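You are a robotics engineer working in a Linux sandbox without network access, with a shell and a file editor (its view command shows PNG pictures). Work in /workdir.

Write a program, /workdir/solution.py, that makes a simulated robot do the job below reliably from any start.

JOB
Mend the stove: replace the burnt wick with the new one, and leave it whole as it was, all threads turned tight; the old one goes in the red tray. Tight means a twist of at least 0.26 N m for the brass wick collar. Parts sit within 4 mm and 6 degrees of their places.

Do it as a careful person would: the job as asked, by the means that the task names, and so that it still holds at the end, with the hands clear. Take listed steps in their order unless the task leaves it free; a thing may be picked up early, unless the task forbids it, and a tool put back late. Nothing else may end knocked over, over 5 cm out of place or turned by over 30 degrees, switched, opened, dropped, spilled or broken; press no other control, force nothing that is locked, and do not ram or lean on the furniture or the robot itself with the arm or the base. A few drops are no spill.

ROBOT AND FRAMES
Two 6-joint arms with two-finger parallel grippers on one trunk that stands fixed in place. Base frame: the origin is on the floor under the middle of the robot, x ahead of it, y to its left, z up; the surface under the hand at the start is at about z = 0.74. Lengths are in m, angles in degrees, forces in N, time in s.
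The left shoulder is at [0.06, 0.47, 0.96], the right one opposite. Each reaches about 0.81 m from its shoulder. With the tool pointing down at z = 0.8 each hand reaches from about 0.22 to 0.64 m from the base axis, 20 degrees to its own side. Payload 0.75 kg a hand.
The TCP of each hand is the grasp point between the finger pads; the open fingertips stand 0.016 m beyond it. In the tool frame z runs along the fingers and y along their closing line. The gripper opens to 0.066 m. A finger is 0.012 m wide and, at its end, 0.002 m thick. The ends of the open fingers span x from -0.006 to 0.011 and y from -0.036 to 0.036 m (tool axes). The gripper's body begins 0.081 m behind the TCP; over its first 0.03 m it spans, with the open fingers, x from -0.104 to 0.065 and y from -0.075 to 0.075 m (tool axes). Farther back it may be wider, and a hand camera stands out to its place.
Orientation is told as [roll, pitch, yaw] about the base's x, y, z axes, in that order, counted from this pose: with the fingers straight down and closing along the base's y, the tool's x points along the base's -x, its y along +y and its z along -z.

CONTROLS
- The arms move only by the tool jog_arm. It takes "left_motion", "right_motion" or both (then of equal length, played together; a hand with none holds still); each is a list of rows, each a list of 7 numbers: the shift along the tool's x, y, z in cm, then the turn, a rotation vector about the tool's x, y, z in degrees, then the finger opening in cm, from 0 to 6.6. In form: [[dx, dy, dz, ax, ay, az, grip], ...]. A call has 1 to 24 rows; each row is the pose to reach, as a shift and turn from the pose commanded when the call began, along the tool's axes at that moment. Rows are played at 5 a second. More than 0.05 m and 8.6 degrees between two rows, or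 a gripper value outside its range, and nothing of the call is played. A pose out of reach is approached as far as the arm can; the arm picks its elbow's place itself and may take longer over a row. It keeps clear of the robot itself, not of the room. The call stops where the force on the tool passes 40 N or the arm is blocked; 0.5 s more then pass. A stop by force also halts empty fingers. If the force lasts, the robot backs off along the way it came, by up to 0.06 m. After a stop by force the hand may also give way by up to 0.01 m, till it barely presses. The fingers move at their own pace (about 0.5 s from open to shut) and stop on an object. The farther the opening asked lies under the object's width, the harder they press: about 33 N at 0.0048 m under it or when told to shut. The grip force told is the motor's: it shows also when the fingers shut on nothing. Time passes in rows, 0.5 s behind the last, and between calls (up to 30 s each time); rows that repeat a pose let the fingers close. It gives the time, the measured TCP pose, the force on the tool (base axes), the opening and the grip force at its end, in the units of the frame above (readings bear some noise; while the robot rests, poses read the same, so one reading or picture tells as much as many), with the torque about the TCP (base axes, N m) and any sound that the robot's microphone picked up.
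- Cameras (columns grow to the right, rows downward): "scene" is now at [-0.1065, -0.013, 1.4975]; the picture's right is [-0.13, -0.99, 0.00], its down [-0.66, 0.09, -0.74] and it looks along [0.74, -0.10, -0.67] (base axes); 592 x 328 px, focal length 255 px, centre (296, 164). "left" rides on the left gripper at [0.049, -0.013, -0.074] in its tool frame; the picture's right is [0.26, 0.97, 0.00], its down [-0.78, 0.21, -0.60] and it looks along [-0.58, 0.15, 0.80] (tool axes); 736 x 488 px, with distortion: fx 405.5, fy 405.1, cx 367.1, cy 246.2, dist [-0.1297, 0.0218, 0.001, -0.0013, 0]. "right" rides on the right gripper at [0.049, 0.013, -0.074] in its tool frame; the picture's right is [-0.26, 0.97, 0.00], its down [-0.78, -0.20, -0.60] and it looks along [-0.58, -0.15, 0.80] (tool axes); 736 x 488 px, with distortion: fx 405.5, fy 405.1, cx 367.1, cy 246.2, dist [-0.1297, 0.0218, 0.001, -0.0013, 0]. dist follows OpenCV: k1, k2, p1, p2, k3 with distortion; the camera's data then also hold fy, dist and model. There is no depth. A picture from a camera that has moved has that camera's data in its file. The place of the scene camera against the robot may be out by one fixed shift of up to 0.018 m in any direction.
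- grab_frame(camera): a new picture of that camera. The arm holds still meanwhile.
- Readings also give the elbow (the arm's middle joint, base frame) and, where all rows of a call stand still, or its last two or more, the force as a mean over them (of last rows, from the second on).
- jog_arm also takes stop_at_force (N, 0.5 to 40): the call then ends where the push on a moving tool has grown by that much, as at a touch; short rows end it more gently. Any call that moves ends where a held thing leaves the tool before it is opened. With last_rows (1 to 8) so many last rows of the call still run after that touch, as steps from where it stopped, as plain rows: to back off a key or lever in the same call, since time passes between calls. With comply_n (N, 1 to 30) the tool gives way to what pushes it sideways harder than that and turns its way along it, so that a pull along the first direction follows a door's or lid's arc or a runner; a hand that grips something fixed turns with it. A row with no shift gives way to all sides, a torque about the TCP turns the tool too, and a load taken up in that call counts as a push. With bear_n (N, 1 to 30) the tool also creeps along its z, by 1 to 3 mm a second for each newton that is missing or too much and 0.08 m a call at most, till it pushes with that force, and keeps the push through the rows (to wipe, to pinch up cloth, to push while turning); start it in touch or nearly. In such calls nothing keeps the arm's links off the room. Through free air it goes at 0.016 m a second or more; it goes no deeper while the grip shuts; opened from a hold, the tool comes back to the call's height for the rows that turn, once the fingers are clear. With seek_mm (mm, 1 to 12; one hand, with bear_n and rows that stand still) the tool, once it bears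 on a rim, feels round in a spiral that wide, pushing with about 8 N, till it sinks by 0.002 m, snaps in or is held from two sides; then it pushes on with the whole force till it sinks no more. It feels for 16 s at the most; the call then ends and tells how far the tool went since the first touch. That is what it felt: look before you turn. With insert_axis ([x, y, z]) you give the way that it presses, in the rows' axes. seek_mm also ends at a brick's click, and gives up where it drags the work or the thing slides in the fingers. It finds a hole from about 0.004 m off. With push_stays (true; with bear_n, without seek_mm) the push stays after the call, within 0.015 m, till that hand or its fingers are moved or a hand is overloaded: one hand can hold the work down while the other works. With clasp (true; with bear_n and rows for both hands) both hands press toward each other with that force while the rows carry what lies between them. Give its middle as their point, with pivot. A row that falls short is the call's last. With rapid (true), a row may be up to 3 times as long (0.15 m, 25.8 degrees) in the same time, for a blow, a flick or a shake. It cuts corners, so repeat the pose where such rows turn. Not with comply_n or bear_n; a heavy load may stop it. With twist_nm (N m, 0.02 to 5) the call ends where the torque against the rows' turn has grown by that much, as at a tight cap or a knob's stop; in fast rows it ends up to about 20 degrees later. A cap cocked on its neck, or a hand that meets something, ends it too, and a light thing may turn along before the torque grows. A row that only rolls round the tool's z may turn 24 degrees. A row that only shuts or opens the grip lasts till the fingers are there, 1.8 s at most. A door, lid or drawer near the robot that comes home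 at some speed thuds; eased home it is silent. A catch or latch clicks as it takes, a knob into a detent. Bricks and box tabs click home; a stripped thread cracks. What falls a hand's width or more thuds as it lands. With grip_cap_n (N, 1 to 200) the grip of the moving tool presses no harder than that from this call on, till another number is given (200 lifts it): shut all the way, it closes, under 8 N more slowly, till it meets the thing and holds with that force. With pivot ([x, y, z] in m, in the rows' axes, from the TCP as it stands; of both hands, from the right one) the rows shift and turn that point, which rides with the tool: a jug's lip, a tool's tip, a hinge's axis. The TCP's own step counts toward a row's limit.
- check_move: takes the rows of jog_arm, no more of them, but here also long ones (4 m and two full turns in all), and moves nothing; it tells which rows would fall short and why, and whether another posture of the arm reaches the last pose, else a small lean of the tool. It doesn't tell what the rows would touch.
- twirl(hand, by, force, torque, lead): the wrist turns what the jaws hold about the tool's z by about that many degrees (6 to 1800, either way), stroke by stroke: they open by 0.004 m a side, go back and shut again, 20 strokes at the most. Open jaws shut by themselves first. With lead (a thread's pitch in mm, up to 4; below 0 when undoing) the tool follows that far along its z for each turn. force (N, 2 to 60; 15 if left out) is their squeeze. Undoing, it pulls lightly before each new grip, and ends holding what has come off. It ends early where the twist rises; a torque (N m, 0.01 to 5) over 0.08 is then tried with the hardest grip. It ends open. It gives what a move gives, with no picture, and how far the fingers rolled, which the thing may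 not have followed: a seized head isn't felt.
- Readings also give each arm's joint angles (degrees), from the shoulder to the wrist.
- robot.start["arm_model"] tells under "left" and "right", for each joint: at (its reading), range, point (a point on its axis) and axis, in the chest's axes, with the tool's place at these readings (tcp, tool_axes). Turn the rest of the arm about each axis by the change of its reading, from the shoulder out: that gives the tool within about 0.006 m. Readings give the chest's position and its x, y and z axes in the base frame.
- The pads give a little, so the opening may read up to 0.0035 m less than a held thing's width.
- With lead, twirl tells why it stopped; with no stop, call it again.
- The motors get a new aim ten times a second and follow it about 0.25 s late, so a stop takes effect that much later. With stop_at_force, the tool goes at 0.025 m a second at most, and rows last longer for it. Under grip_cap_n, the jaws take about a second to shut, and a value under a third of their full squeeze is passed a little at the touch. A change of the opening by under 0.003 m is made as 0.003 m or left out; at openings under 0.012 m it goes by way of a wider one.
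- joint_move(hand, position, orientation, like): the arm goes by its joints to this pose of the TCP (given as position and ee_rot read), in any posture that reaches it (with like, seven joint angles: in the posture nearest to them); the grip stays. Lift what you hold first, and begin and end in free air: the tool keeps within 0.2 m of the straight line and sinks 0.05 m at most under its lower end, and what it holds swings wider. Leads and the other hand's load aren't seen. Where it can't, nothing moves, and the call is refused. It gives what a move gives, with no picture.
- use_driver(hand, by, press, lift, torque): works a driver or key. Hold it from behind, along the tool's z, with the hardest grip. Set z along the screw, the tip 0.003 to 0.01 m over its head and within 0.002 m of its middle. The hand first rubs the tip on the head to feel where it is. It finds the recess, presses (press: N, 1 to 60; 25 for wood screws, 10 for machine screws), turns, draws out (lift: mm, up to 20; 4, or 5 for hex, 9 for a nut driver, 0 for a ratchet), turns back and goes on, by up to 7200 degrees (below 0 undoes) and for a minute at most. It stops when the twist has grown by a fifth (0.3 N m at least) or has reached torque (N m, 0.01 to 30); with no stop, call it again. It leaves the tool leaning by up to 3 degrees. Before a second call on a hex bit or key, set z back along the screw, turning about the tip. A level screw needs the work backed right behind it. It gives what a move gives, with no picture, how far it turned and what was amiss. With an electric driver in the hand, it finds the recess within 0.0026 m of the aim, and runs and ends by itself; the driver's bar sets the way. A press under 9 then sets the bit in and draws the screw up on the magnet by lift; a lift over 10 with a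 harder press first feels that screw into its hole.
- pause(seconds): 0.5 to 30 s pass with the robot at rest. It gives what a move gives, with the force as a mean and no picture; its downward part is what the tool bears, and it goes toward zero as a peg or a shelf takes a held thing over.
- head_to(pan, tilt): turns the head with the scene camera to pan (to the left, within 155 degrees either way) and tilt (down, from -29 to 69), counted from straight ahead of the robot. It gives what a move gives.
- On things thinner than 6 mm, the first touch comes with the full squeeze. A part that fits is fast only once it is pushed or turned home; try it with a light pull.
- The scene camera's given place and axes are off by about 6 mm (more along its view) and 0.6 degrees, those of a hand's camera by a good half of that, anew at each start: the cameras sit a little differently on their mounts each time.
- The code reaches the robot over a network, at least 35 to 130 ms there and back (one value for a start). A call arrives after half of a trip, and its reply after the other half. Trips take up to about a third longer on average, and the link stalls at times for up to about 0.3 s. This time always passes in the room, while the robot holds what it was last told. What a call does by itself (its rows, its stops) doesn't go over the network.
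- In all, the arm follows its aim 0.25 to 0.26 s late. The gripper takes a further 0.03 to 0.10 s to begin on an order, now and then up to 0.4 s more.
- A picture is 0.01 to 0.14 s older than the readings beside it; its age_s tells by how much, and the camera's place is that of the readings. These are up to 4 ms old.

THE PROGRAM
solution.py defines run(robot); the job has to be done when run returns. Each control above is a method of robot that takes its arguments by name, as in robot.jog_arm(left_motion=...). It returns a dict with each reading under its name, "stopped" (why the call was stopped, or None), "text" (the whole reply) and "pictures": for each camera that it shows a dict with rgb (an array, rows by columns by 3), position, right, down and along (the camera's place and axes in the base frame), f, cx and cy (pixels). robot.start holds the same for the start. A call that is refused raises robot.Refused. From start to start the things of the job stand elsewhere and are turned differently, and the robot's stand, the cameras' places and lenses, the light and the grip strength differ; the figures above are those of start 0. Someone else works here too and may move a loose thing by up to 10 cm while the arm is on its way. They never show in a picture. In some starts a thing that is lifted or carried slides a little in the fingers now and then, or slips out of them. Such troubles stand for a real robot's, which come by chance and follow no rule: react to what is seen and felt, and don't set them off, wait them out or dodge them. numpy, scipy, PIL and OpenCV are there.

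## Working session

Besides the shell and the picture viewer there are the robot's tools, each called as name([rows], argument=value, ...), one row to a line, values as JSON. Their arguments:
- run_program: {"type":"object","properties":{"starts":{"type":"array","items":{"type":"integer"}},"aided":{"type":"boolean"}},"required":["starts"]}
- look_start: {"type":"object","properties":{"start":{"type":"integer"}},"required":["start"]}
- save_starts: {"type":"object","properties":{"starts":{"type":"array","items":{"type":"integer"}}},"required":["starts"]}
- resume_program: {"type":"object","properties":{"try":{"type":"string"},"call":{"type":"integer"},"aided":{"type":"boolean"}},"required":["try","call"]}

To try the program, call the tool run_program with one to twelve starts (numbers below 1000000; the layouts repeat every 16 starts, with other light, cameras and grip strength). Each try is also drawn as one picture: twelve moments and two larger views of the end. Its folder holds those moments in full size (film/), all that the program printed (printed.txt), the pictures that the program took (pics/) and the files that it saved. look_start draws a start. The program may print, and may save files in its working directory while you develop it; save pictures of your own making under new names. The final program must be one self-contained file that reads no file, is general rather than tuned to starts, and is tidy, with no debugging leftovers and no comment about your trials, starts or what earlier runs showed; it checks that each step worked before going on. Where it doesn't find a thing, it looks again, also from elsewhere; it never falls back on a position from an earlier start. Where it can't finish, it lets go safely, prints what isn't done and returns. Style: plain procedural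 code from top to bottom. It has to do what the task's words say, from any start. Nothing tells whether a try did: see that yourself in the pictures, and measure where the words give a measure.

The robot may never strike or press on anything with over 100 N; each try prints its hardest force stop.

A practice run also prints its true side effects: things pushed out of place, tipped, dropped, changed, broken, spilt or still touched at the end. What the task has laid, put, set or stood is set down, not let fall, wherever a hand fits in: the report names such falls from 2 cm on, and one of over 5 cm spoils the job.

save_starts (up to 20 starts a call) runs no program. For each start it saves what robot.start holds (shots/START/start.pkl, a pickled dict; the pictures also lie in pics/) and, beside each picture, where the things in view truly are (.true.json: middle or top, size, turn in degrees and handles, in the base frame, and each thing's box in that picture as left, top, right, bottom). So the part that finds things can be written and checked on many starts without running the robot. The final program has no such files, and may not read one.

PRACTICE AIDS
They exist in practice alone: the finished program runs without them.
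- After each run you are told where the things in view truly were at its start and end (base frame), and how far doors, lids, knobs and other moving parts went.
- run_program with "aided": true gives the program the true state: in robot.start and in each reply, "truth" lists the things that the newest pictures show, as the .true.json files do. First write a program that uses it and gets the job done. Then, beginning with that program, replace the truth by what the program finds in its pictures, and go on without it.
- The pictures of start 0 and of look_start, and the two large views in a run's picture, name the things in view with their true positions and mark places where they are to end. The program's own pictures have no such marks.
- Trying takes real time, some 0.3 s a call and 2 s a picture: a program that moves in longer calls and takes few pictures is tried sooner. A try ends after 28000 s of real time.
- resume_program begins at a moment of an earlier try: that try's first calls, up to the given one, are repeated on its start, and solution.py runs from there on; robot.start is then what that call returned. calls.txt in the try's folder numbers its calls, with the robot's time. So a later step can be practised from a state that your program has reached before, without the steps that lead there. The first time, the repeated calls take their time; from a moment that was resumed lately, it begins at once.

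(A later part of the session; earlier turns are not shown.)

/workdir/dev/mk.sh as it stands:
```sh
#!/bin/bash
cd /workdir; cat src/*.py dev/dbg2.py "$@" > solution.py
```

```bash
cd /workdir && cat src/65_plan.py src/70_carry.py
```

```text
# ---------------------------------------------------------------- planning

PAD = 0.003         # the middle of the finger pads along the tool's x
STANDOFF = 0.042    # how far back along its fingers the hand comes in from
THREAD = 0.006      # how high the collar sits before its thread takes
SPARE = 0.005       # reach that a plan keeps in hand


def free_spots(radius, arms, near, reach=(0.31, 0.55), without=None, kept=()):
    """Patches of bare table, the best first: near a place, in the arms' easy reach and clear of those kept."""
    stove = world.tank.frame[:3, 3]
    places = (square(70) * 0.01 + (WORK_AREA[0], stove[1], world.table)).reshape(-1, 3)
    x, aside = places[:, 0], np.abs(places[:, 1] - stove[1])
    good = (x - radius > world.near_edge + 0.03) & (x + radius < stove[0] + 0.03 + 0.35 * aside) & (aside + radius < 0.63)
    taken = [thing for thing in world.things + list(kept) if thing is not without and not holder(thing)]
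    room = np.min([norm((places - middle_of(thing))[:, :2], axis=1) - extent(thing, thing.frame)[2]
                   - 0.1 * (not root(thing).known) for thing in taken], 0) - radius
    cost = norm(places[:, :2] - near, axis=1) + 10 * np.maximum(0.05 - room, 0)
    for arm in arms:
        distance = norm((places - shoulder(arm))[:, :2], axis=1)
        good &= (distance > reach[0]) & (distance < reach[1] + 0.18)
        cost += 20 * np.maximum(distance - reach[1], 0)
    good &= room > 0.015
    while good.any():
        spot = new_thing('table', [], 0, 0, 1000 * radius)
        spot.frame, spot.known = pose(places[good][cost[good].argmin()]), True
        yield spot
        good &= norm(places - spot.frame[:3, 3], axis=1) > 0.045


def choose_park(part):
    """Keeps a patch of table beside the stove for a part."""
    arm = world.worker
    near = world.tank.frame[:2, 3] + (-0.15, (0.4 if part.top.out else 0.08) * arm.side)
    world.parks.pop(part, None)
    reach = 0.30 + part.top.out, 0.55 + part.top.out
    for spot in free_spots(part.radius, [arm], near, reach, part, world.parks.values()):
        world.parks[part] = spot
        return spot
    raise GiveUp(f'there is no room on the table for the {part.name}')


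def place_on(part, base):
    """The part's frame when it stands on base, but for a turn about its axis."""
    rise = part.seat - base.seat + THREAD * (part is world.collar) if base is part.guide else base.floor
    return pose(apply(base.frame, (0, 0, rise)), root(base).frame[:3, :3])


def is_seated(part):
    """Whether the part sits on its guide; the collar may be anywhere along its thread."""
    off = inv(place_on(part, part.guide)) @ part.frame
    if part is world.collar:
        return norm(off[:2, 3]) < 0.02 and -0.02 < off[2, 3] < 0.004 and tilt_of(off) < 6
    turn = (bearing(off[:, 0]) + part.period / 2) % part.period - part.period / 2 if part.period else 0
    return norm(off[:2, 3]) < 0.004 and -0.005 < off[2, 3] < 0.003 and tilt_of(off) < 3.2 and abs(turn) < 3.5


def centre_on_guide(part):
    """Notes a part that sits on its guide as being exactly on its axis, so that errors do not add up."""
    place = place_on(part, part.guide)
    off = inv(place) @ part.frame
    shift_pile(part, place @ pose((0, 0, off[2, 3] * (part is world.collar)), (0, 0, bearing(off[:, 0]))))


def headroom(part, frame):
    """How far a part at frame must rise to be clear of what it rests on."""
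    return max(overlap(part, frame, obstacles(part)), 0) + CLEARANCE


def hover(arm, frame, grip, height, spare=0.002):
    """Tool pose for holding a part `height` above frame, tipped about its foot as far as the reach demands."""
    for tip in (0, 2, 4, 7):
        turn = pose(turn=tip * toward(heading_to(arm, frame[:3, 3]) - 90))[:3, :3]
        goal = pose(frame[:3, 3] + (0, 0, height), turn @ frame[:3, :3]) @ grip
        if reachable(arm, goal, spare):
            return goal
    return None


def has_room(arm, part, hold, goal, spare):
    """Whether the open hand can come in to goal, and back out, without touching anything but the part."""
    return all(reachable(arm, stop, spare)
               and shortfall(arm, posture(arm, stop), hold.opening, obstacles(part), hold.margin) < 0
               for stop in (goal, backed(goal, STANDOFF)))


def workable(arm, part, frame, hold, grip, spare=SPARE):
    """Whether the hand can take the part so at frame and lift it, or set it down there."""
    return (tilt_of(frame @ grip) > 120 and has_room(arm, part, hold, frame @ grip, spare)
            and hover(arm, frame, grip, headroom(part, frame), spare) is not None)


def grips(arm, part, frame, hold):
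    """Tool poses, in the part's frame, for taking it by this hold at frame; the most natural first."""
    end = pose((0, 0, hold.height - part.seat), (180 * (hold is part.foot), 0, 0))
    natural = toward(heading_to(arm, frame[:3, 3])) if abs(frame[2, 2]) > 0.87 else (0, 0, -1)
    first = bearing(natural @ (frame @ end)[:3, :3])
    ways = product(range(-180, 180, 90 if part.period == 90 else 30), hold.leans, (0, 180))
    for turn, lean, spin in sorted(ways, key=lambda way: abs(way[0]) + abs(way[1]) * (6 if hold.wall else 0.6) + way[2] / 2):
        yaw = turn + (45 + 90 * round((first - 45) / 90) if part.period == 90 else first)
        straight = hand_pose(-hold.out * toward(yaw), yaw, 0, -90 * arm.side * hold.wall)
        yield spun(end @ straight @ pose(turn=(hold.tilt, 0, 0)) @ pose(turn=(0, -lean, 0)), spin) @ pose((-PAD, 0, 0))


def picks(part, frame, hold):
    """The arms and grips that can take the part by this hold at frame."""
    for arm in (world.worker, other_arm(world.worker)):
        for grip in grips(arm, part, frame, hold):
            if workable(arm, part, frame, hold, grip):
                yield arm, hold, grip


def placement(arm, part, base, grip, spare=SPARE):
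    """A frame in which this grip can set the part on base, or None."""
    frame = place_on(part, base)
    heading = heading_to(arm, frame[:3, 3])
    facing = frame[:3, :3] @ (grip[:3, 2] - 10 * grip[:3, 3] - 0.1 * grip[:3, 0])
    natural = (heading - bearing(facing) + 180) % 360 - 180
    yaws = natural + np.array([0, -25, 25, -50, 50, -80, 80, -120, 120, 180])
    if base is part.guide and part.period:
        yaws = np.arange(0, 360, part.period)
    elif base is part.guide and abs(natural) < 25:
        yaws = np.r_[0, yaws]
    for yaw, inward in product(yaws, (0, 0.01, 0.02) if base is world.tray else (0,)):
        goal = pose(-inward * toward(heading)) @ spun(frame, yaw)
        if workable(arm, part, goal, part.top, grip, spare):
            return goal
    return None


def plan_carry(part, frame, base, spare=SPARE):
    """An arm, hold and grip that take the part from frame to base in one go, or None."""
    return next((pick for pick in picks(part, frame, part.top)
                 if placement(pick[0], part, base, pick[2], spare) is not None), None)


def stopovers(part, base):
    """Patches of table from which the part can go on to base."""
    first = holder(part) or nearest_arm(part)
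    for arms in ([first, nearest_arm(base)], world.arms.values()):
        for spot in islice(free_spots(part.radius, arms, middle_of(part)[:2], without=part), 8):
            if plan_carry(part, spot.frame, base, 2 * SPARE):
                yield spot


def plan_hand_over(giver, part, grip):
    """A frame in which a part held by its foot can be offered to the other hand, and that hand's grip; or None."""
    taker, around = other_arm(giver), obstacles(part)
    for x, rise in product((0.36, 0.42), (0.2, 0.27, 0.34)):
        level = pose((x, 0, world.table + rise)) @ tipped(part, 90, -90 * giver.side)
        frames = [spun(level, spin) for spin in range(0, 360, 30)]
        for frame in sorted(frames, key=lambda frame: (frame @ grip)[2, 2] - 10 * (frame @ grip)[2, 3])[:5]:
            if overlap(part, frame, around) > -CLEARANCE or not has_room(giver, part, part.foot, frame @ grip, 0.02):
                continue
            giving = hand_balls(frame @ grip, part.foot.opening)
            for other in grips(taker, part, frame, part.top):
                taking = hand_balls(frame @ other, part.top.opening)
                apart = cdist(giving[:, :3], taking[:, :3]) - giving[:, 3:] - taking[:, 3]
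                if apart.min() > 0.008 and has_room(taker, part, part.top, frame @ other, 0.02):
                    return frame, other
    return None


def plan_pick(part, frame, base):
    """How to take a part from frame to base: directly, by way of a stopover, or by its foot to turn it; or None."""
    options = list(picks(part, frame, part.top))
    stops = chain([(base, 0.03)] * (base is world.tray), [(base, SPARE)],
                  ((spot, 2 * SPARE) for spot in (stopovers(part, base) if options else [])))
    for stop, spare in stops:
        for arm, hold, grip in options:
            if placement(arm, part, stop, grip, spare) is not None:
                return arm, hold, grip
    return next((pick for pick in picks(part, frame, part.foot) if plan_hand_over(pick[0], part, pick[2])), None)


def plan_shift(part, options):
    """For a round part that lies awkwardly: one of these picks and a handier frame to lay it in, or two Nones."""
    spots = free_spots(part.radius + 0.03, [world.worker], middle_of(part)[:2], without=part)
    for spot, way in product(islice(spots, 4), [] if part.period else attitudes(part)[2:]):
        frames = [spun(spot.frame @ way, spin) for spin in range(0, 360, 10)]
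        for arm, hold, grip in options if options and plan_pick(part, frames[0], spot) else []:
            frame = min(frames, key=lambda frame: (frame @ grip)[2, 2])
            if workable(arm, part, frame, hold, grip):
                return (arm, hold, grip), frame
    return None, None


def choose_pick(part, base):
    """The arm, hold and grip with which to take up a part that is to go to base."""
    any_way = (pick for hold in (*part.lying, part.top, part.foot) for pick in picks(part, part.frame, hold))
    pick = plan_pick(part, part.frame, base) or plan_shift(part, list(any_way))[0]
    if pick is None:
        raise GiveUp(f'the {part.name} cannot be brought to its place from where it is')
    return pick

# ---------------------------------------------------------------- carrying

PRESS = 0.004       # how far the command goes on beyond a touch


def confirm(view, part):
    """Measures a part and what it rests on; what is not there is noted as lost."""
    base_seen = part.on is None or observe_standing(view, root(part)) is not False
    room = 0.008 if part.on is None else 0.005 if part.on is world.tray else 0.0015
    turns = (3, 3, 4) if part.fallen else (1.8, 1.8, 3 if part.period else 0)
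    if not observe(view, part, (room, room, 0.004 if part.fallen else 0.002), turns, least=FAINT):
        if not base_seen:
            lose(root(part), fallen=False)
        lose(part, fallen=part.fallen or part.on is not None)
        raise Trouble(f'the {part.name} is not where it should be')


def check_base(view, base):
    """Looks past the held part at where it is to go."""
    bottom = root(base)
    if not still_standing(view, bottom, 0.008 if base is world.tray else 0.003):
        lose(bottom, fallen=False)
        for result in search(view, base, base.frame[:3, 3], 0.12)[:1] if base is world.tray else []:
            note_found(base, result['frame'])
        raise Trouble(f'the {bottom.name} is not where it was')


def measure_turn(arm, part):
    """Finds from a distance, where handles and knobs show, how a part and the tank under it are turned."""
    view = look_at(arm, middle_of(part), 0.27, lean=15)
    for thing in (part, part.on) if part.on else (part,):
        frame = best_yaw(view, thing.solids, thing.frame, part.period) if thing is part else thing.frame
        result = locate(view, thing.solids, frame, freedoms(frame, 0.002, (0.7, 0.7, 3)), surroundings([thing]))
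        if result['share'] > SEEN:
            thing.frame = spun(thing.frame, bearing((inv(thing.frame) @ result['frame'])[:, 0]))


def take(arm, part, hold):
    """Shuts the fingers on the part that lies between them."""
    set_fingers(arm, 0, 200 if hold.wall else part.squeeze)
    if abs(arm.gap - hold.width) > 0.0015 + 0.08 * hold.width:
        set_fingers(arm, hold.opening)
        move(arm, backed(tool_at(arm, arm.aim), STANDOFF))
        raise Trouble(f'the fingers did not close on the {part.name} as they should')
    arm.held, arm.hold, arm.grip = part, hold, inv(part.frame) @ tool(arm)


def come_in(arm, goal):
    """Lines the open hand up with goal, and moves it in along its fingers."""
    move(arm, backed(goal, STANDOFF - 0.01))
    settle(arm, 0.002)
    stopped = move(arm, goal)
    if not stopped:
        settle(arm, 0.0012, gains=[0.8])
    if stopped or (inv(goal) @ tool(arm))[2, 3] < -0.006:
        move(arm, backed(goal, STANDOFF))
        raise Trouble(f'the {arm.name} hand met something on its way in')
    settle(arm, 0.0012, gains=(0.5, 0.35, 0.25, 0.25, 0.25))


def lift_off(arm):
    """Lifts the held part straight off what it rests on; lets go of it there if it sticks."""
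    part, base = arm.held, arm.held.on
    arm.origin = tool_at(arm, arm.aim) @ inv(arm.grip)
    part.on = None
    stops = [hover(arm, arm.origin, arm.grip, share * headroom(part, arm.origin)) for share in (0.55, 1)]
    for step in (0.007, 0.003):
        if stops[-1] is not None and not move(arm, *stops, step=step):
            if stops[-1][2, 3] - tool(arm)[2, 3] > 0.02:
                break
            return settle(arm, 0.004)
    move(arm, arm.origin @ arm.grip)
    let_go(arm)
    part.on = base
    back_out(arm)
    raise Trouble(f'the {part.name} does not come up')


def pick_up(arm, part, hold, grip):
    calibrate(arm)
    if hold is part.foot:
        calibrate(other_arm(arm))
    go_to_rest(other_arm(arm))
    arm.opening = hold.opening
    travel(arm, backed(part.frame @ grip, STANDOFF))
    confirm(look(arm), part)
    come_in(arm, part.frame @ grip)
    take(arm, part, hold)
    lift_off(arm)


def wiggle(arm, centre, radius):
    """Circles the pressing hand, so that a part that has caught on a rim finds its way in."""
    circle = [pose(radius * min(1, k / 4) * toward(45 * k)) @ centre for k in range(1, 14)]
    move(arm, *circle, centre)


def lower(arm, goal, entry):
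    """Lowers the held part to goal, minding the fit that begins `entry` above it; tells whether it may be let go."""
    target = goal @ arm.grip
    move(arm, raised(target, entry + 0.006))
    settle(arm, 0.0008 if entry else 0.002)
    for level in [entry - 0.009] * (entry > 0.015) + [0]:
        for count, radius in enumerate((0.004, 0.006, 0.008, None)):
            move(arm, raised(target, level - PRESS), step=0.004)
            height = tool(arm)[2, 3] - target[2, 3]
            if height < level + (0.003 if entry else 0.018) or (count and height < entry - 0.004):
                break
            if radius is None or not entry:
                return False
            wiggle(arm, raised(target, height - PRESS), radius)
    if entry:
        move(arm, raised(target, height))
    return True


def let_go(arm):
    """Takes the push off the held part and opens the fingers."""
    arm.held = None
    arm.trim, arm.aim = np.zeros(6), arm.angles.copy()
    press(arm, 0)
    set_fingers(arm, arm.hold.opening)


def back_out(arm):
    """Draws the open hand back along its fingers, and inward where its reach ends."""
    for inward in (0, 0.005, 0.012):
        goal = backed(pose(-inward * toward(heading_to(arm, tool(arm)[:3, 3]))) @ tool(arm), STANDOFF)
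        if reachable(arm, goal):
            break
    move(arm, goal)


def set_down(arm, base, goal):
    """Carries the held part to goal on base (None: the table), sets it there and looks at how it sits."""
    part, fitted = arm.held, base is arm.held.guide
    for distance in (0.06, 0) if base is world.tray else (0,):
        above = hover(arm, goal, arm.grip, headroom(part, goal))
        travel(arm, backed(above, distance) if distance and reachable(arm, backed(above, distance)) else above)
        view = look(arm)
        observe_held(view, arm)
        if base:
            offset = inv(base.frame) @ goal
            check_base(view, base)
            goal = base.frame @ offset
    if not lower(arm, goal, part.entry * fitted):
        move(arm, above)
        if base:
            put_aside(arm)
        raise Trouble(f'the {part.name} did not go down into its place')
    let_go(arm)
    part.frame, part.on, part.fallen = goal, base, tilt_of(goal) > 4
    back_out(arm)
    before = world.tank.frame
    confirm(look(arm), part)
    if fitted and part.top.out:
        # The wide parts hide the tank and have some play, which must not add up from one to the next.
        drift = (world.tank.frame - before)[:3, 3]
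        shift_pile(world.tank, pose(-unit(drift) * min(norm(drift), 0.001)) @ world.tank.frame)
    if part.period > 90 and not part.fallen:
        measure_turn(arm, part)


def set_on_first(arm, stops):
    """Sets the held part on the first of these things or patches of table that its grip allows."""
    for stop in stops:
        goal = placement(arm, arm.held, stop, arm.grip, 0.002 if stop.solids else SPARE)
        if goal is not None:
            set_down(arm, stop if stop.solids else None, goal)
            return True
    return False


def put_aside(arm):
    """Stands or lays the held part on the nearest free patch of table, or else puts it back where it was."""
    part = arm.held
    spots = islice(free_spots(part.radius, [arm], middle_of(part)[:2]), 12)
    if arm.hold is not part.top or not set_on_first(arm, spots):
        lying = plan_shift(part, [(arm, arm.hold, arm.grip)])[1]
        set_down(arm, None, arm.origin if lying is None else lying)


def hand_over(giver):
    """Turns a part over: it is held out by its foot, and the other hand takes it by its top."""
    part, taker = giver.held, other_arm(giver)
    plan = plan_hand_over(giver, part, giver.grip)
    if plan is None:
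        return put_aside(giver)
    frame, grip = plan
    travel(giver, frame @ giver.grip)
    settle(giver, 0.003)
    taker.opening = part.top.opening
    try:
        travel(taker, backed(part.frame @ grip, 2.5 * STANDOFF))
        for distance, room in ((2.5 * STANDOFF, 0.007), (STANDOFF, 0.003)):
            move(taker, backed(part.frame @ grip, distance))
            if not observe_held(look(taker), giver, room):
                raise Trouble(f'the {part.name} does not show in the {giver.name} hand')
        come_in(taker, part.frame @ grip)
        take(taker, part, part.top)
    except Trouble:
        go_to_rest(taker)
        raise
    let_go(giver)
    back_out(giver)
    go_to_rest(giver)
    taker.origin = giver.origin


def carry_on(part, base):
    """Does the next thing that it takes to get a part onto base."""
    arm = holder(part)
    if arm and part.on:
        let_go(arm)
        back_out(arm)
    elif arm and not root(base).known:
        put_aside(arm)
    elif arm and arm.hold is part.foot:
        hand_over(arm)
    elif arm:
        if arm.hold in part.lying or not set_on_first(arm, chain([base], stopovers(part, base))):
            put_aside(arm)
    elif not world.tank.known:
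        find(world.tank)
    elif not root(part).known:
        find(root(part))
    elif not root(base).known:
        find(root(base))
    elif part is world.collar and is_seated(part):
        unscrew_collar(world.worker)
    else:
        arm, hold, grip = choose_pick(part, base)
        pick_up(arm, part, hold, grip)


def in_place(part, base):
    """Whether the part sits as it should on base, or stands on the table if there is none."""
    if holder(part) or not root(part).known:
        return False
    if base is None:
        return part.on is None and not part.fallen
    if base is part.guide:
        return part.on is base and is_seated(part)
    x, y, z = apply(inv(base.frame), middle_of(part))
    return base.known and max(abs(x), abs(y)) < 0.04 and z < base.floor + part.height / 2 + 0.006


def try_to_bring(part, base, steps):
    """Works at getting a part onto base (None: the table) from wherever it is; tells whether it got there."""
    failures = 0
    for _ in range(steps):
        if in_place(part, base):
            break
        try:
            if failures >= 3 and holder(part) and not part.on:
                failures = 0
                put_aside(holder(part))
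            else:
                carry_on(part, base or choose_park(part))
        except Trouble as trouble:
            print(f'Trying again: {trouble}.')
            failures += 1
    if not in_place(part, base):
        return False
    world.parks.pop(part, None)
    if base is part.guide:
        centre_on_guide(part)
    return True


def bring(part, base=None):
    if not try_to_bring(part, base, 30):
        raise GiveUp(f'the {part.name} could not be brought to its place')


def fit_over(part, under):
    """Fits a part over another; where it does not go in, or has shifted the other, that one is seen to first."""
    for _ in range(4):
        if try_to_bring(part, part.guide, 9) and not is_missing(look(world.worker), under):
            return
        bring(part)
        lose(under, fallen=True)
        bring(under, under.guide)
    raise GiveUp(f'the {part.name} could not be fitted')
```

```bash
cd /workdir && cat src/80_job.py; cat dev/dbg2.py
```

```text
# ---------------------------------------------------------------- the collar

WRIST_END = 160     # degrees that the wrist turns either way in a stroke
TIGHT = 0.26        # N m that the collar needs
TWIST = 0.36        # N m that it is given


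def collar_height():
    """How far the collar stands above the place where its thread is home."""
    return world.collar.frame[2, 3] - world.table - world.collar.seat


def over_collar(yaw):
    collar = world.collar
    return hand_pose(apply(collar.frame, (0, 0, collar.top.height - collar.seat)), yaw)


def measure_collar(arm):
    """Measures the tank and the collar each on its own, as the collar has some play on its thread."""
    view, tank, collar = look(arm), world.tank, world.collar
    observe_standing(view, tank)
    collar.on = None
    tank_seen = observe_standing(view, tank, 0.002)
    collar.on = tank
    if not observe(view, collar, 0.002, (2, 2, 0)):
        lose(collar if tank_seen else tank, fallen=bool(tank_seen))
        raise Trouble('the collar is not where it was')
    centre_on_guide(collar)


def grip_collar(arm, wrist):
    """Takes the collar anew, with the wrist's axis on its own and the wrist turned anticlockwise by so much."""
    collar = world.collar
    if arm.held:
        let_go(arm)
    else:
        collar.on, collar.fallen = world.tank, False
        centre_on_guide(collar)
        heading = heading_to(arm, collar.frame[:3, 3])
        go_to_rest(other_arm(arm))
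        arm.opening = collar.top.opening
        travel(arm, backed(over_collar(heading), STANDOFF))
        measure_collar(arm)
        come_in(arm, over_collar(heading))
    roll(arm, wrist - arm.side * arm.aim[5])
    measure_collar(arm)
    move(arm, over_collar(bearing(-tool_at(arm, arm.aim)[:3, 0])))
    settle(arm, 0.001)
    take(arm, collar, collar.top)


def collar_is_free(arm):
    """Pulls lightly on the held collar; it stays up only if it comes without the tank."""
    start, collar, tank = tool(arm), world.collar, world.tank
    move(arm, raised(start, 0.018), step=0.004)
    collar.on, standing = None, tank.frame
    observe(look(arm), tank, (0.002, 0.002, 0.004), (0.5, 0.5, 0))
    free = tool(arm)[2, 3] - start[2, 3] - max(tank.frame[2, 3] - standing[2, 3], 0) > 0.0065
    shift_pile(tank, standing)
    collar.on = tank
    if not free:
        move(arm, start, step=0.004)
    return free


def unscrew_collar(arm):
    """Turns the collar off its thread and lifts it; the hand presses at first so that the tank stays put."""
    for stroke in range(9):
        grip_collar(arm, -WRIST_END)
        last_turn = collar_height() > THREAD - 0.001 or stroke > 2
        if stroke == 0:
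            press(arm, 10)
            roll(arm, 18, step=3)
            if abs(arm.torque[2]) > 0.4:
                raise GiveUp('the collar does not come loose')
            press(arm, 0)
        roll(arm, WRIST_END - arm.side * arm.aim[5], step=15)
        if last_turn and collar_is_free(arm):
            return lift_off(arm)
    raise GiveUp('the collar does not come off its thread')


def run_collar_down(arm):
    """Turns the collar down its thread till it meets its seat; gives the torque that friction alone showed."""
    friction = []
    for _ in range(8):
        grip_collar(arm, WRIST_END)
        height = collar_height()
        press(arm, 5)
        if not roll(arm, -2 * WRIST_END, step=14 if height > 0.0035 else 7, twist_nm=0.15):
            friction.append(arm.torque[2])
        elif height < 0.0035:
            return np.median(friction) if friction else 0.12
    raise Trouble('the collar does not run down its thread')


def tighten_collar(arm, friction):
    """Tightens the collar in small steps, pressing so that the tank stays put; grips anew where it slips."""
    best = 0
    for count, wrist in enumerate((20, 55, 5, 40, -10)):
        grip_collar(arm, wrist)
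        press(arm, 12)
        twists = [0]
        while len(twists) < 14 and twists[-1] > max(twists) - 0.12 and best < TWIST:
            roll(arm, -2)
            twists.append(arm.torque[2] - friction)
            best = max(best, min(twists[-2:]))
        roll(arm, 2)
        if best >= TWIST - 0.015 * count:
            break
    let_go(arm)
    back_out(arm)
    measure_collar(arm)
    if best < TIGHT + 0.03 or collar_height() > 0.0025:
        raise Trouble(f'the collar is not tight (it took {best:.2f} N m)')


def screw_collar_on(arm):
    for _ in range(5):
        try:
            fit_over(world.collar, world.new_wick)
            return tighten_collar(arm, run_collar_down(arm))
        except Trouble as trouble:
            print(f'Trying again: {trouble}.')
    raise GiveUp('the collar could not be turned tight')


# ---------------------------------------------------------------- the job

def get_ready():
    """Finds the things, and calibrates the arm that is nearer to the stove."""
    survey()
    rough = world.tank.frame[:3, 3].copy()
    world.worker = nearest_arm(world.tank)
    world.far_edge = rough[0] + 0.17
    calibrate(world.worker)
    world.head_error = np.r_[(world.tank.frame[:3, 3] - rough)[:2], 0]
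    for thing in (world.tray, world.new_wick):
        shift_pile(thing, pose(world.head_error) @ thing.frame)
    for part in [world.spreader, world.collar] + world.covers[1:]:
        choose_park(part)


def mend_stove(to_do):
    """Does the job, striking each stage off the list as it is done."""
    w = world
    get_ready()
    for part in reversed([w.collar] + w.covers):
        bring(part)
    to_do.pop(0)
    bring(w.old_wick, w.tray)
    to_do.pop(0)
    bring(w.new_wick, w.tank)
    to_do.pop(0)
    screw_collar_on(w.worker)
    to_do.pop(0)
    bring(w.spreader, w.tank)
    for under, part in zip(w.covers, w.covers[1:]):
        fit_over(part, under)
    to_do.pop(0)


def stand_back(arm):
    """Leaves what the hand holds on the table, or on its thread, and gets the hand clear."""
    try:
        if arm.held and arm.held.on is None:
            put_aside(arm)
    except (Trouble, GiveUp) as trouble:
        print(f'While putting a part aside: {trouble}.')
    try:
        if arm.held and arm.held.on is None:
            move(arm, raised(tool(arm), world.table - extent(arm.held, arm.held.frame)[3]), stop_at_force=10)
        if arm.held:
            let_go(arm)
            back_out(arm)
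        go_to_rest(arm)
    except (Trouble, GiveUp) as trouble:
        print(f'While standing back: {trouble}.')


def run(robot):
    vars(world).update(robot=robot, table=0.74, near_edge=0.22, far_edge=0.76, head_error=np.zeros(3),
                       parks={}, knocks=0)
    world.arms = {hand: new_arm(robot.start, hand) for hand in ('left', 'right')}
    describe_things()
    to_do = ['taking the stove apart', 'putting the burnt wick in the red tray', 'fitting the new wick',
             'screwing the collar tight', 'putting the stove together']
    try:
        mend_stove(to_do)
    except (Trouble, GiveUp) as trouble:
        print(f'Stopped: {trouble}.')
    for arm in sorted(world.arms.values(), key=lambda arm: arm.held is None):
        stand_back(arm)
    print('Not done: ' + ', '.join(to_do) + '.' if to_do else 'The stove is mended.')


# ================= dev hooks
import pickle, time, os, traceback
np.set_printoptions(precision=4,suppress=True,linewidth=200)
def P(*a): open('dbg.txt','a').write(' '.join(str(x) for x in a)+'\n')
DBG=Record(n=0,calls=0,t=0,truth={},depth=0,t0=time.time(),last=None)
TN={'tank':'paraffin stove tank','red tray':'red tray','burnt wick':'burnt wick','new wick':'new wick','wick collar':'collar','flame spreader':'spreader','burner cone':'cone','chimney':'chimney','top plate':'top plate','pan rest':'pan rest'}
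def fmt(T): return f"{(T[:3,3]*1000).round(1)} {turn_of(T).round(1)}"
class Spy:
    def __init__(s,r): s.r=r;s.start=r.start;s.Refused=r.Refused
    def __getattr__(s,k):
        def f(**kw):
            r=getattr(s.r,k)(**kw);DBG.calls+=1;DBG.last=r
            if 'time_s' in r: DBG.t=r['time_s']
            if k=='grab_frame': DBG.truth={x['name']:x for x in r.get('truth') or []}
            ex={a:b for a,b in r.items() if not a.startswith(('left_','right_','chest','head pan','time_s','text','pictures','truth','stopped','taken','stops so')) and 'joints allow' not in a}
            if r.get('stopped') or ex: P('  #',DBG.calls,k,'stopped:',r.get('stopped'),ex);r['stopped']=r.get('stopped') and r['stopped'][:20]
            return r
        return f
def snap(): return pickle.dumps({k:v for k,v in vars(world).items() if k!='robot'})
def save_state(tag):
    os.makedirs('s',exist_ok=True);open(f's/{DBG.calls:03d}_{tag.replace(" ","_")}.pkl','wb').write(snap())
class _U(pickle.Unpickler):
    def find_class(s,m,n): return Record if n=='Record' else super().find_class(m,n)
def load_state(robot,path):
    vars(world).update(_U(open(path,'rb')).load());world.robot=Spy(robot);DBG.calls=int(os.path.basename(path)[:3])
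import sys,types
_m=sys.modules.setdefault('recmod',types.ModuleType('recmod'));_m.Record=Record;Record.__module__='recmod'
def keepview(v,name):
    DBG.n+=1;v['id']=DBG.n;os.makedirs('v',exist_ok=True)
    pickle.dump(dict(pic=dict(rgb=v['rgb'].astype('uint8'),f=v['focal'][0],fy=v['focal'][1],cx=v['centre'][0],cy=v['centre'][1],dist=v['dist']),pose=v['pose'],cover=v['cover'],hand=name,truth=DBG.truth,call=DBG.calls,world=snap()),open(f'v/{DBG.n:03d}.pkl','wb'))
    P('  '*DBG.depth+f'look {DBG.n} {name} call {DBG.calls}');return v
_look=look;_lfh=look_from_head
def look(arm): return keepview(_look(arm),arm.name)
def look_from_head(p,t): return keepview(_lfh(p,t),'scene')
def truth_of(th):
    for n,x in DBG.truth.items():
        if TN.get(th.name,'?') in n and 'centre' in x and 'goal' not in n:
            return f"truth d={((middle_of(th)-x['centre'])*1000).round(0)} tilt {x.get('tilt')} yaw {x.get('yaw')}"
    return ''
def armstat(arm):
    s,t=gap_between(tool_at(arm,arm.aim),tool(arm))
    return f"p={(tool(arm)[:3,3]*1000).round(1)} err={(s*1000).round(1)} {norm(t):.1f}deg F={DBG.last and DBG.last.get(arm.name+'_force')} Tz={arm.torque[2]} gap={arm.gap*1000:.1f}"
def short(a): return getattr(a,'name','hold') if isinstance(a,Record) else (str(round(float(a),4)) if isinstance(a,(int,float,np.floating)) else '.')
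def hook(name,after=None,enter=True,state=False):
    fn=globals()[name]
    def w(*a,**k):
        head=f"{name}({','.join(short(x) for x in a)}{','+str(k) if k else ''})";c0=DBG.calls
        if state: save_state(name+'_'+'_'.join(short(x) for x in a))
        if enter: P('  '*DBG.depth+head,f'[call {DBG.calls} t {DBG.t:.0f} real {time.time()-DBG.t0:.0f}]')
        DBG.depth+=enter
        try: r=fn(*a,**k)
        except (Trouble,GiveUp) as e:
            if not getattr(e,'seen',0): P('  '*DBG.depth+'!!',head,e);e.seen=1
            raise
        finally: DBG.depth-=enter
        if after: P('  '*DBG.depth+head,'->',after(r,c0,*a))
        return r
    globals()[name]=w
_locate=locate
def locate(*a,**k):
    r=_locate(*a,**k);DBG.fit=(r,a[2]);return r
def fitstat(th):
    r,f=DBG.fit;c=(0,0,th.height/2)
    return f"sh {r['share']:.2f} n {r['count']:.0f} moved {((apply(r['frame'],c)-apply(f,c))*1000).round(1)} {turn_of(r['frame']@inv(f)).round(1)} at {(th.frame[:3,3]*1000).round(1)} tilt {tilt_of(th.frame):.1f} yaw {bearing(th.frame[:,0])-90:.1f} {truth_of(th)}"
hook('observe',lambda r,c,v,th,*a:f"{r} "+(fitstat(th) if r is not None else ''),False)
hook('observe_held',lambda r,c,v,arm,*a:f'{r} at {(arm.held.frame[:3,3]*1000).round(1)} tilt {tilt_of(arm.held.frame):.1f} last '+fitstat(arm.held),False)
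hook('measure_turn',lambda r,c,arm,part:f"yaw {bearing(part.frame[:,0])-90:.1f} tank {bearing(world.tank.frame[:,0])-90:.1f} truth {ty('chimney')} {ty('tank')}",False)
hook('triangulate',lambda r,c,th,*a:f"sh {r[1][0]:.2f} {r[1][1]:.2f} {(apply(r[0],(0,0,th.height/2))*1000).round()} tilt {tilt_of(r[0]):.0f}",False)
hook('note_found',lambda r,c,th,*a:f'fallen {th.fallen} on {th.on and th.on.name} {truth_of(th)}',False)
hook('sight_stove',lambda r,c,*a:fitstat(world.tank),False)
hook('search',lambda r,c,v,th,*a:[f"sh {x['share']:.2f} li {x['likeness']:.2f} n {x['count']:.0f} {(x['frame'][:3,3]*1000).round()} tilt {tilt_of(x['frame']):.0f} yaw {bearing(x['frame'][:,0]):.0f}" for x in r[:3]],False)
hook('solve_calibration',lambda r,c,arm,*a:f"miss {r[1]:.2f} off {r[0][0].round(2)} shift {(r[0][1]*1000).round(1)} stove {fmt(r[0][2])} mount {fmt(inv(arm.mount)@r[0][3])}",False)
hook('calibrate_mount',lambda r,c,arm:fmt(arm.mount),False)
hook('choose_pick',lambda r,c,part,*a:f"{r[0].name} {'foot' if r[1] is part.foot else 'top' if r[1] is part.top else 'side'} lean {min(tilt_of(r[2]),180-tilt_of(r[2])):.0f} world lean {180-tilt_of(part.frame@r[2]):.0f} q {posture(r[0],part.frame@r[2]).round()} cpu {time.process_time():.0f}",False)
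for _n in('move','travel','settle','roll','set_fingers','press'): hook(_n,lambda r,c,arm,*a:f"{r or ''} calls {DBG.calls-c} {armstat(arm)} q6={arm.angles[5]:.1f}",False)
for _n in('pick_up','set_down','lift_off','wiggle','let_go','put_aside','find','grip_collar','survey','hand_over','come_in'): hook(_n)
for _n in('lower','collar_is_free','inspect'): hook(_n,lambda r,*a:r)
hook('collar_height',lambda r,*a:round(r*1000,2),False)
for _n in('try_to_bring','unscrew_collar','run_collar_down','tighten_collar'): hook(_n,state=True)
hook('is_missing',lambda r,c,v,th:f'{r} '+fitstat(th),False)
_ip=in_place
def in_place(part,base):
    r=_ip(part,base)
    if r or (base and part.on is base and part.known): P('  in_place',part.name,base and base.name,r,base and fmt(inv(place_on(part,base))@part.frame))
    return r
_run=run
def run(robot):
    try: _run(Spy(robot))
    except Exception: P(traceback.format_exc());raise
    P('END calls',DBG.calls,'t',DBG.t,'real',round(time.time()-DBG.t0),'cpu',round(time.process_time()))
def load_view_state(robot,path):
    import io
    d=pickle.load(open(path,'rb'));vars(world).update(_U(io.BytesIO(d['world'])).load());world.robot=Spy(robot);DBG.calls=d['call'];DBG.n=int(os.path.basename(path)[:3])
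    for a in world.arms.values():
        if a.name+'_position' in robot.start: take_reading(a,robot.start)
def ty(n):
    return next((f"{x.get('yaw')}/{x['centre']}" for k,x in DBG.truth.items() if n in k and 'centre' in x),None)
START=int(os.getcwd().split('start')[-1]) if 'start' in os.getcwd() else -1
```

```bash
cd /workdir && rm -rf src_026 && cp -r src src_026 && bash dev/mk.sh dev/x4.py && python -c "import ast;ast.parse(open('solution.py').read())" && df -h /workdir | tail -1 && du -sh runs
```

```text
/dev/vda        252G  8.1G   74G  10% /
6.6G	runs
```

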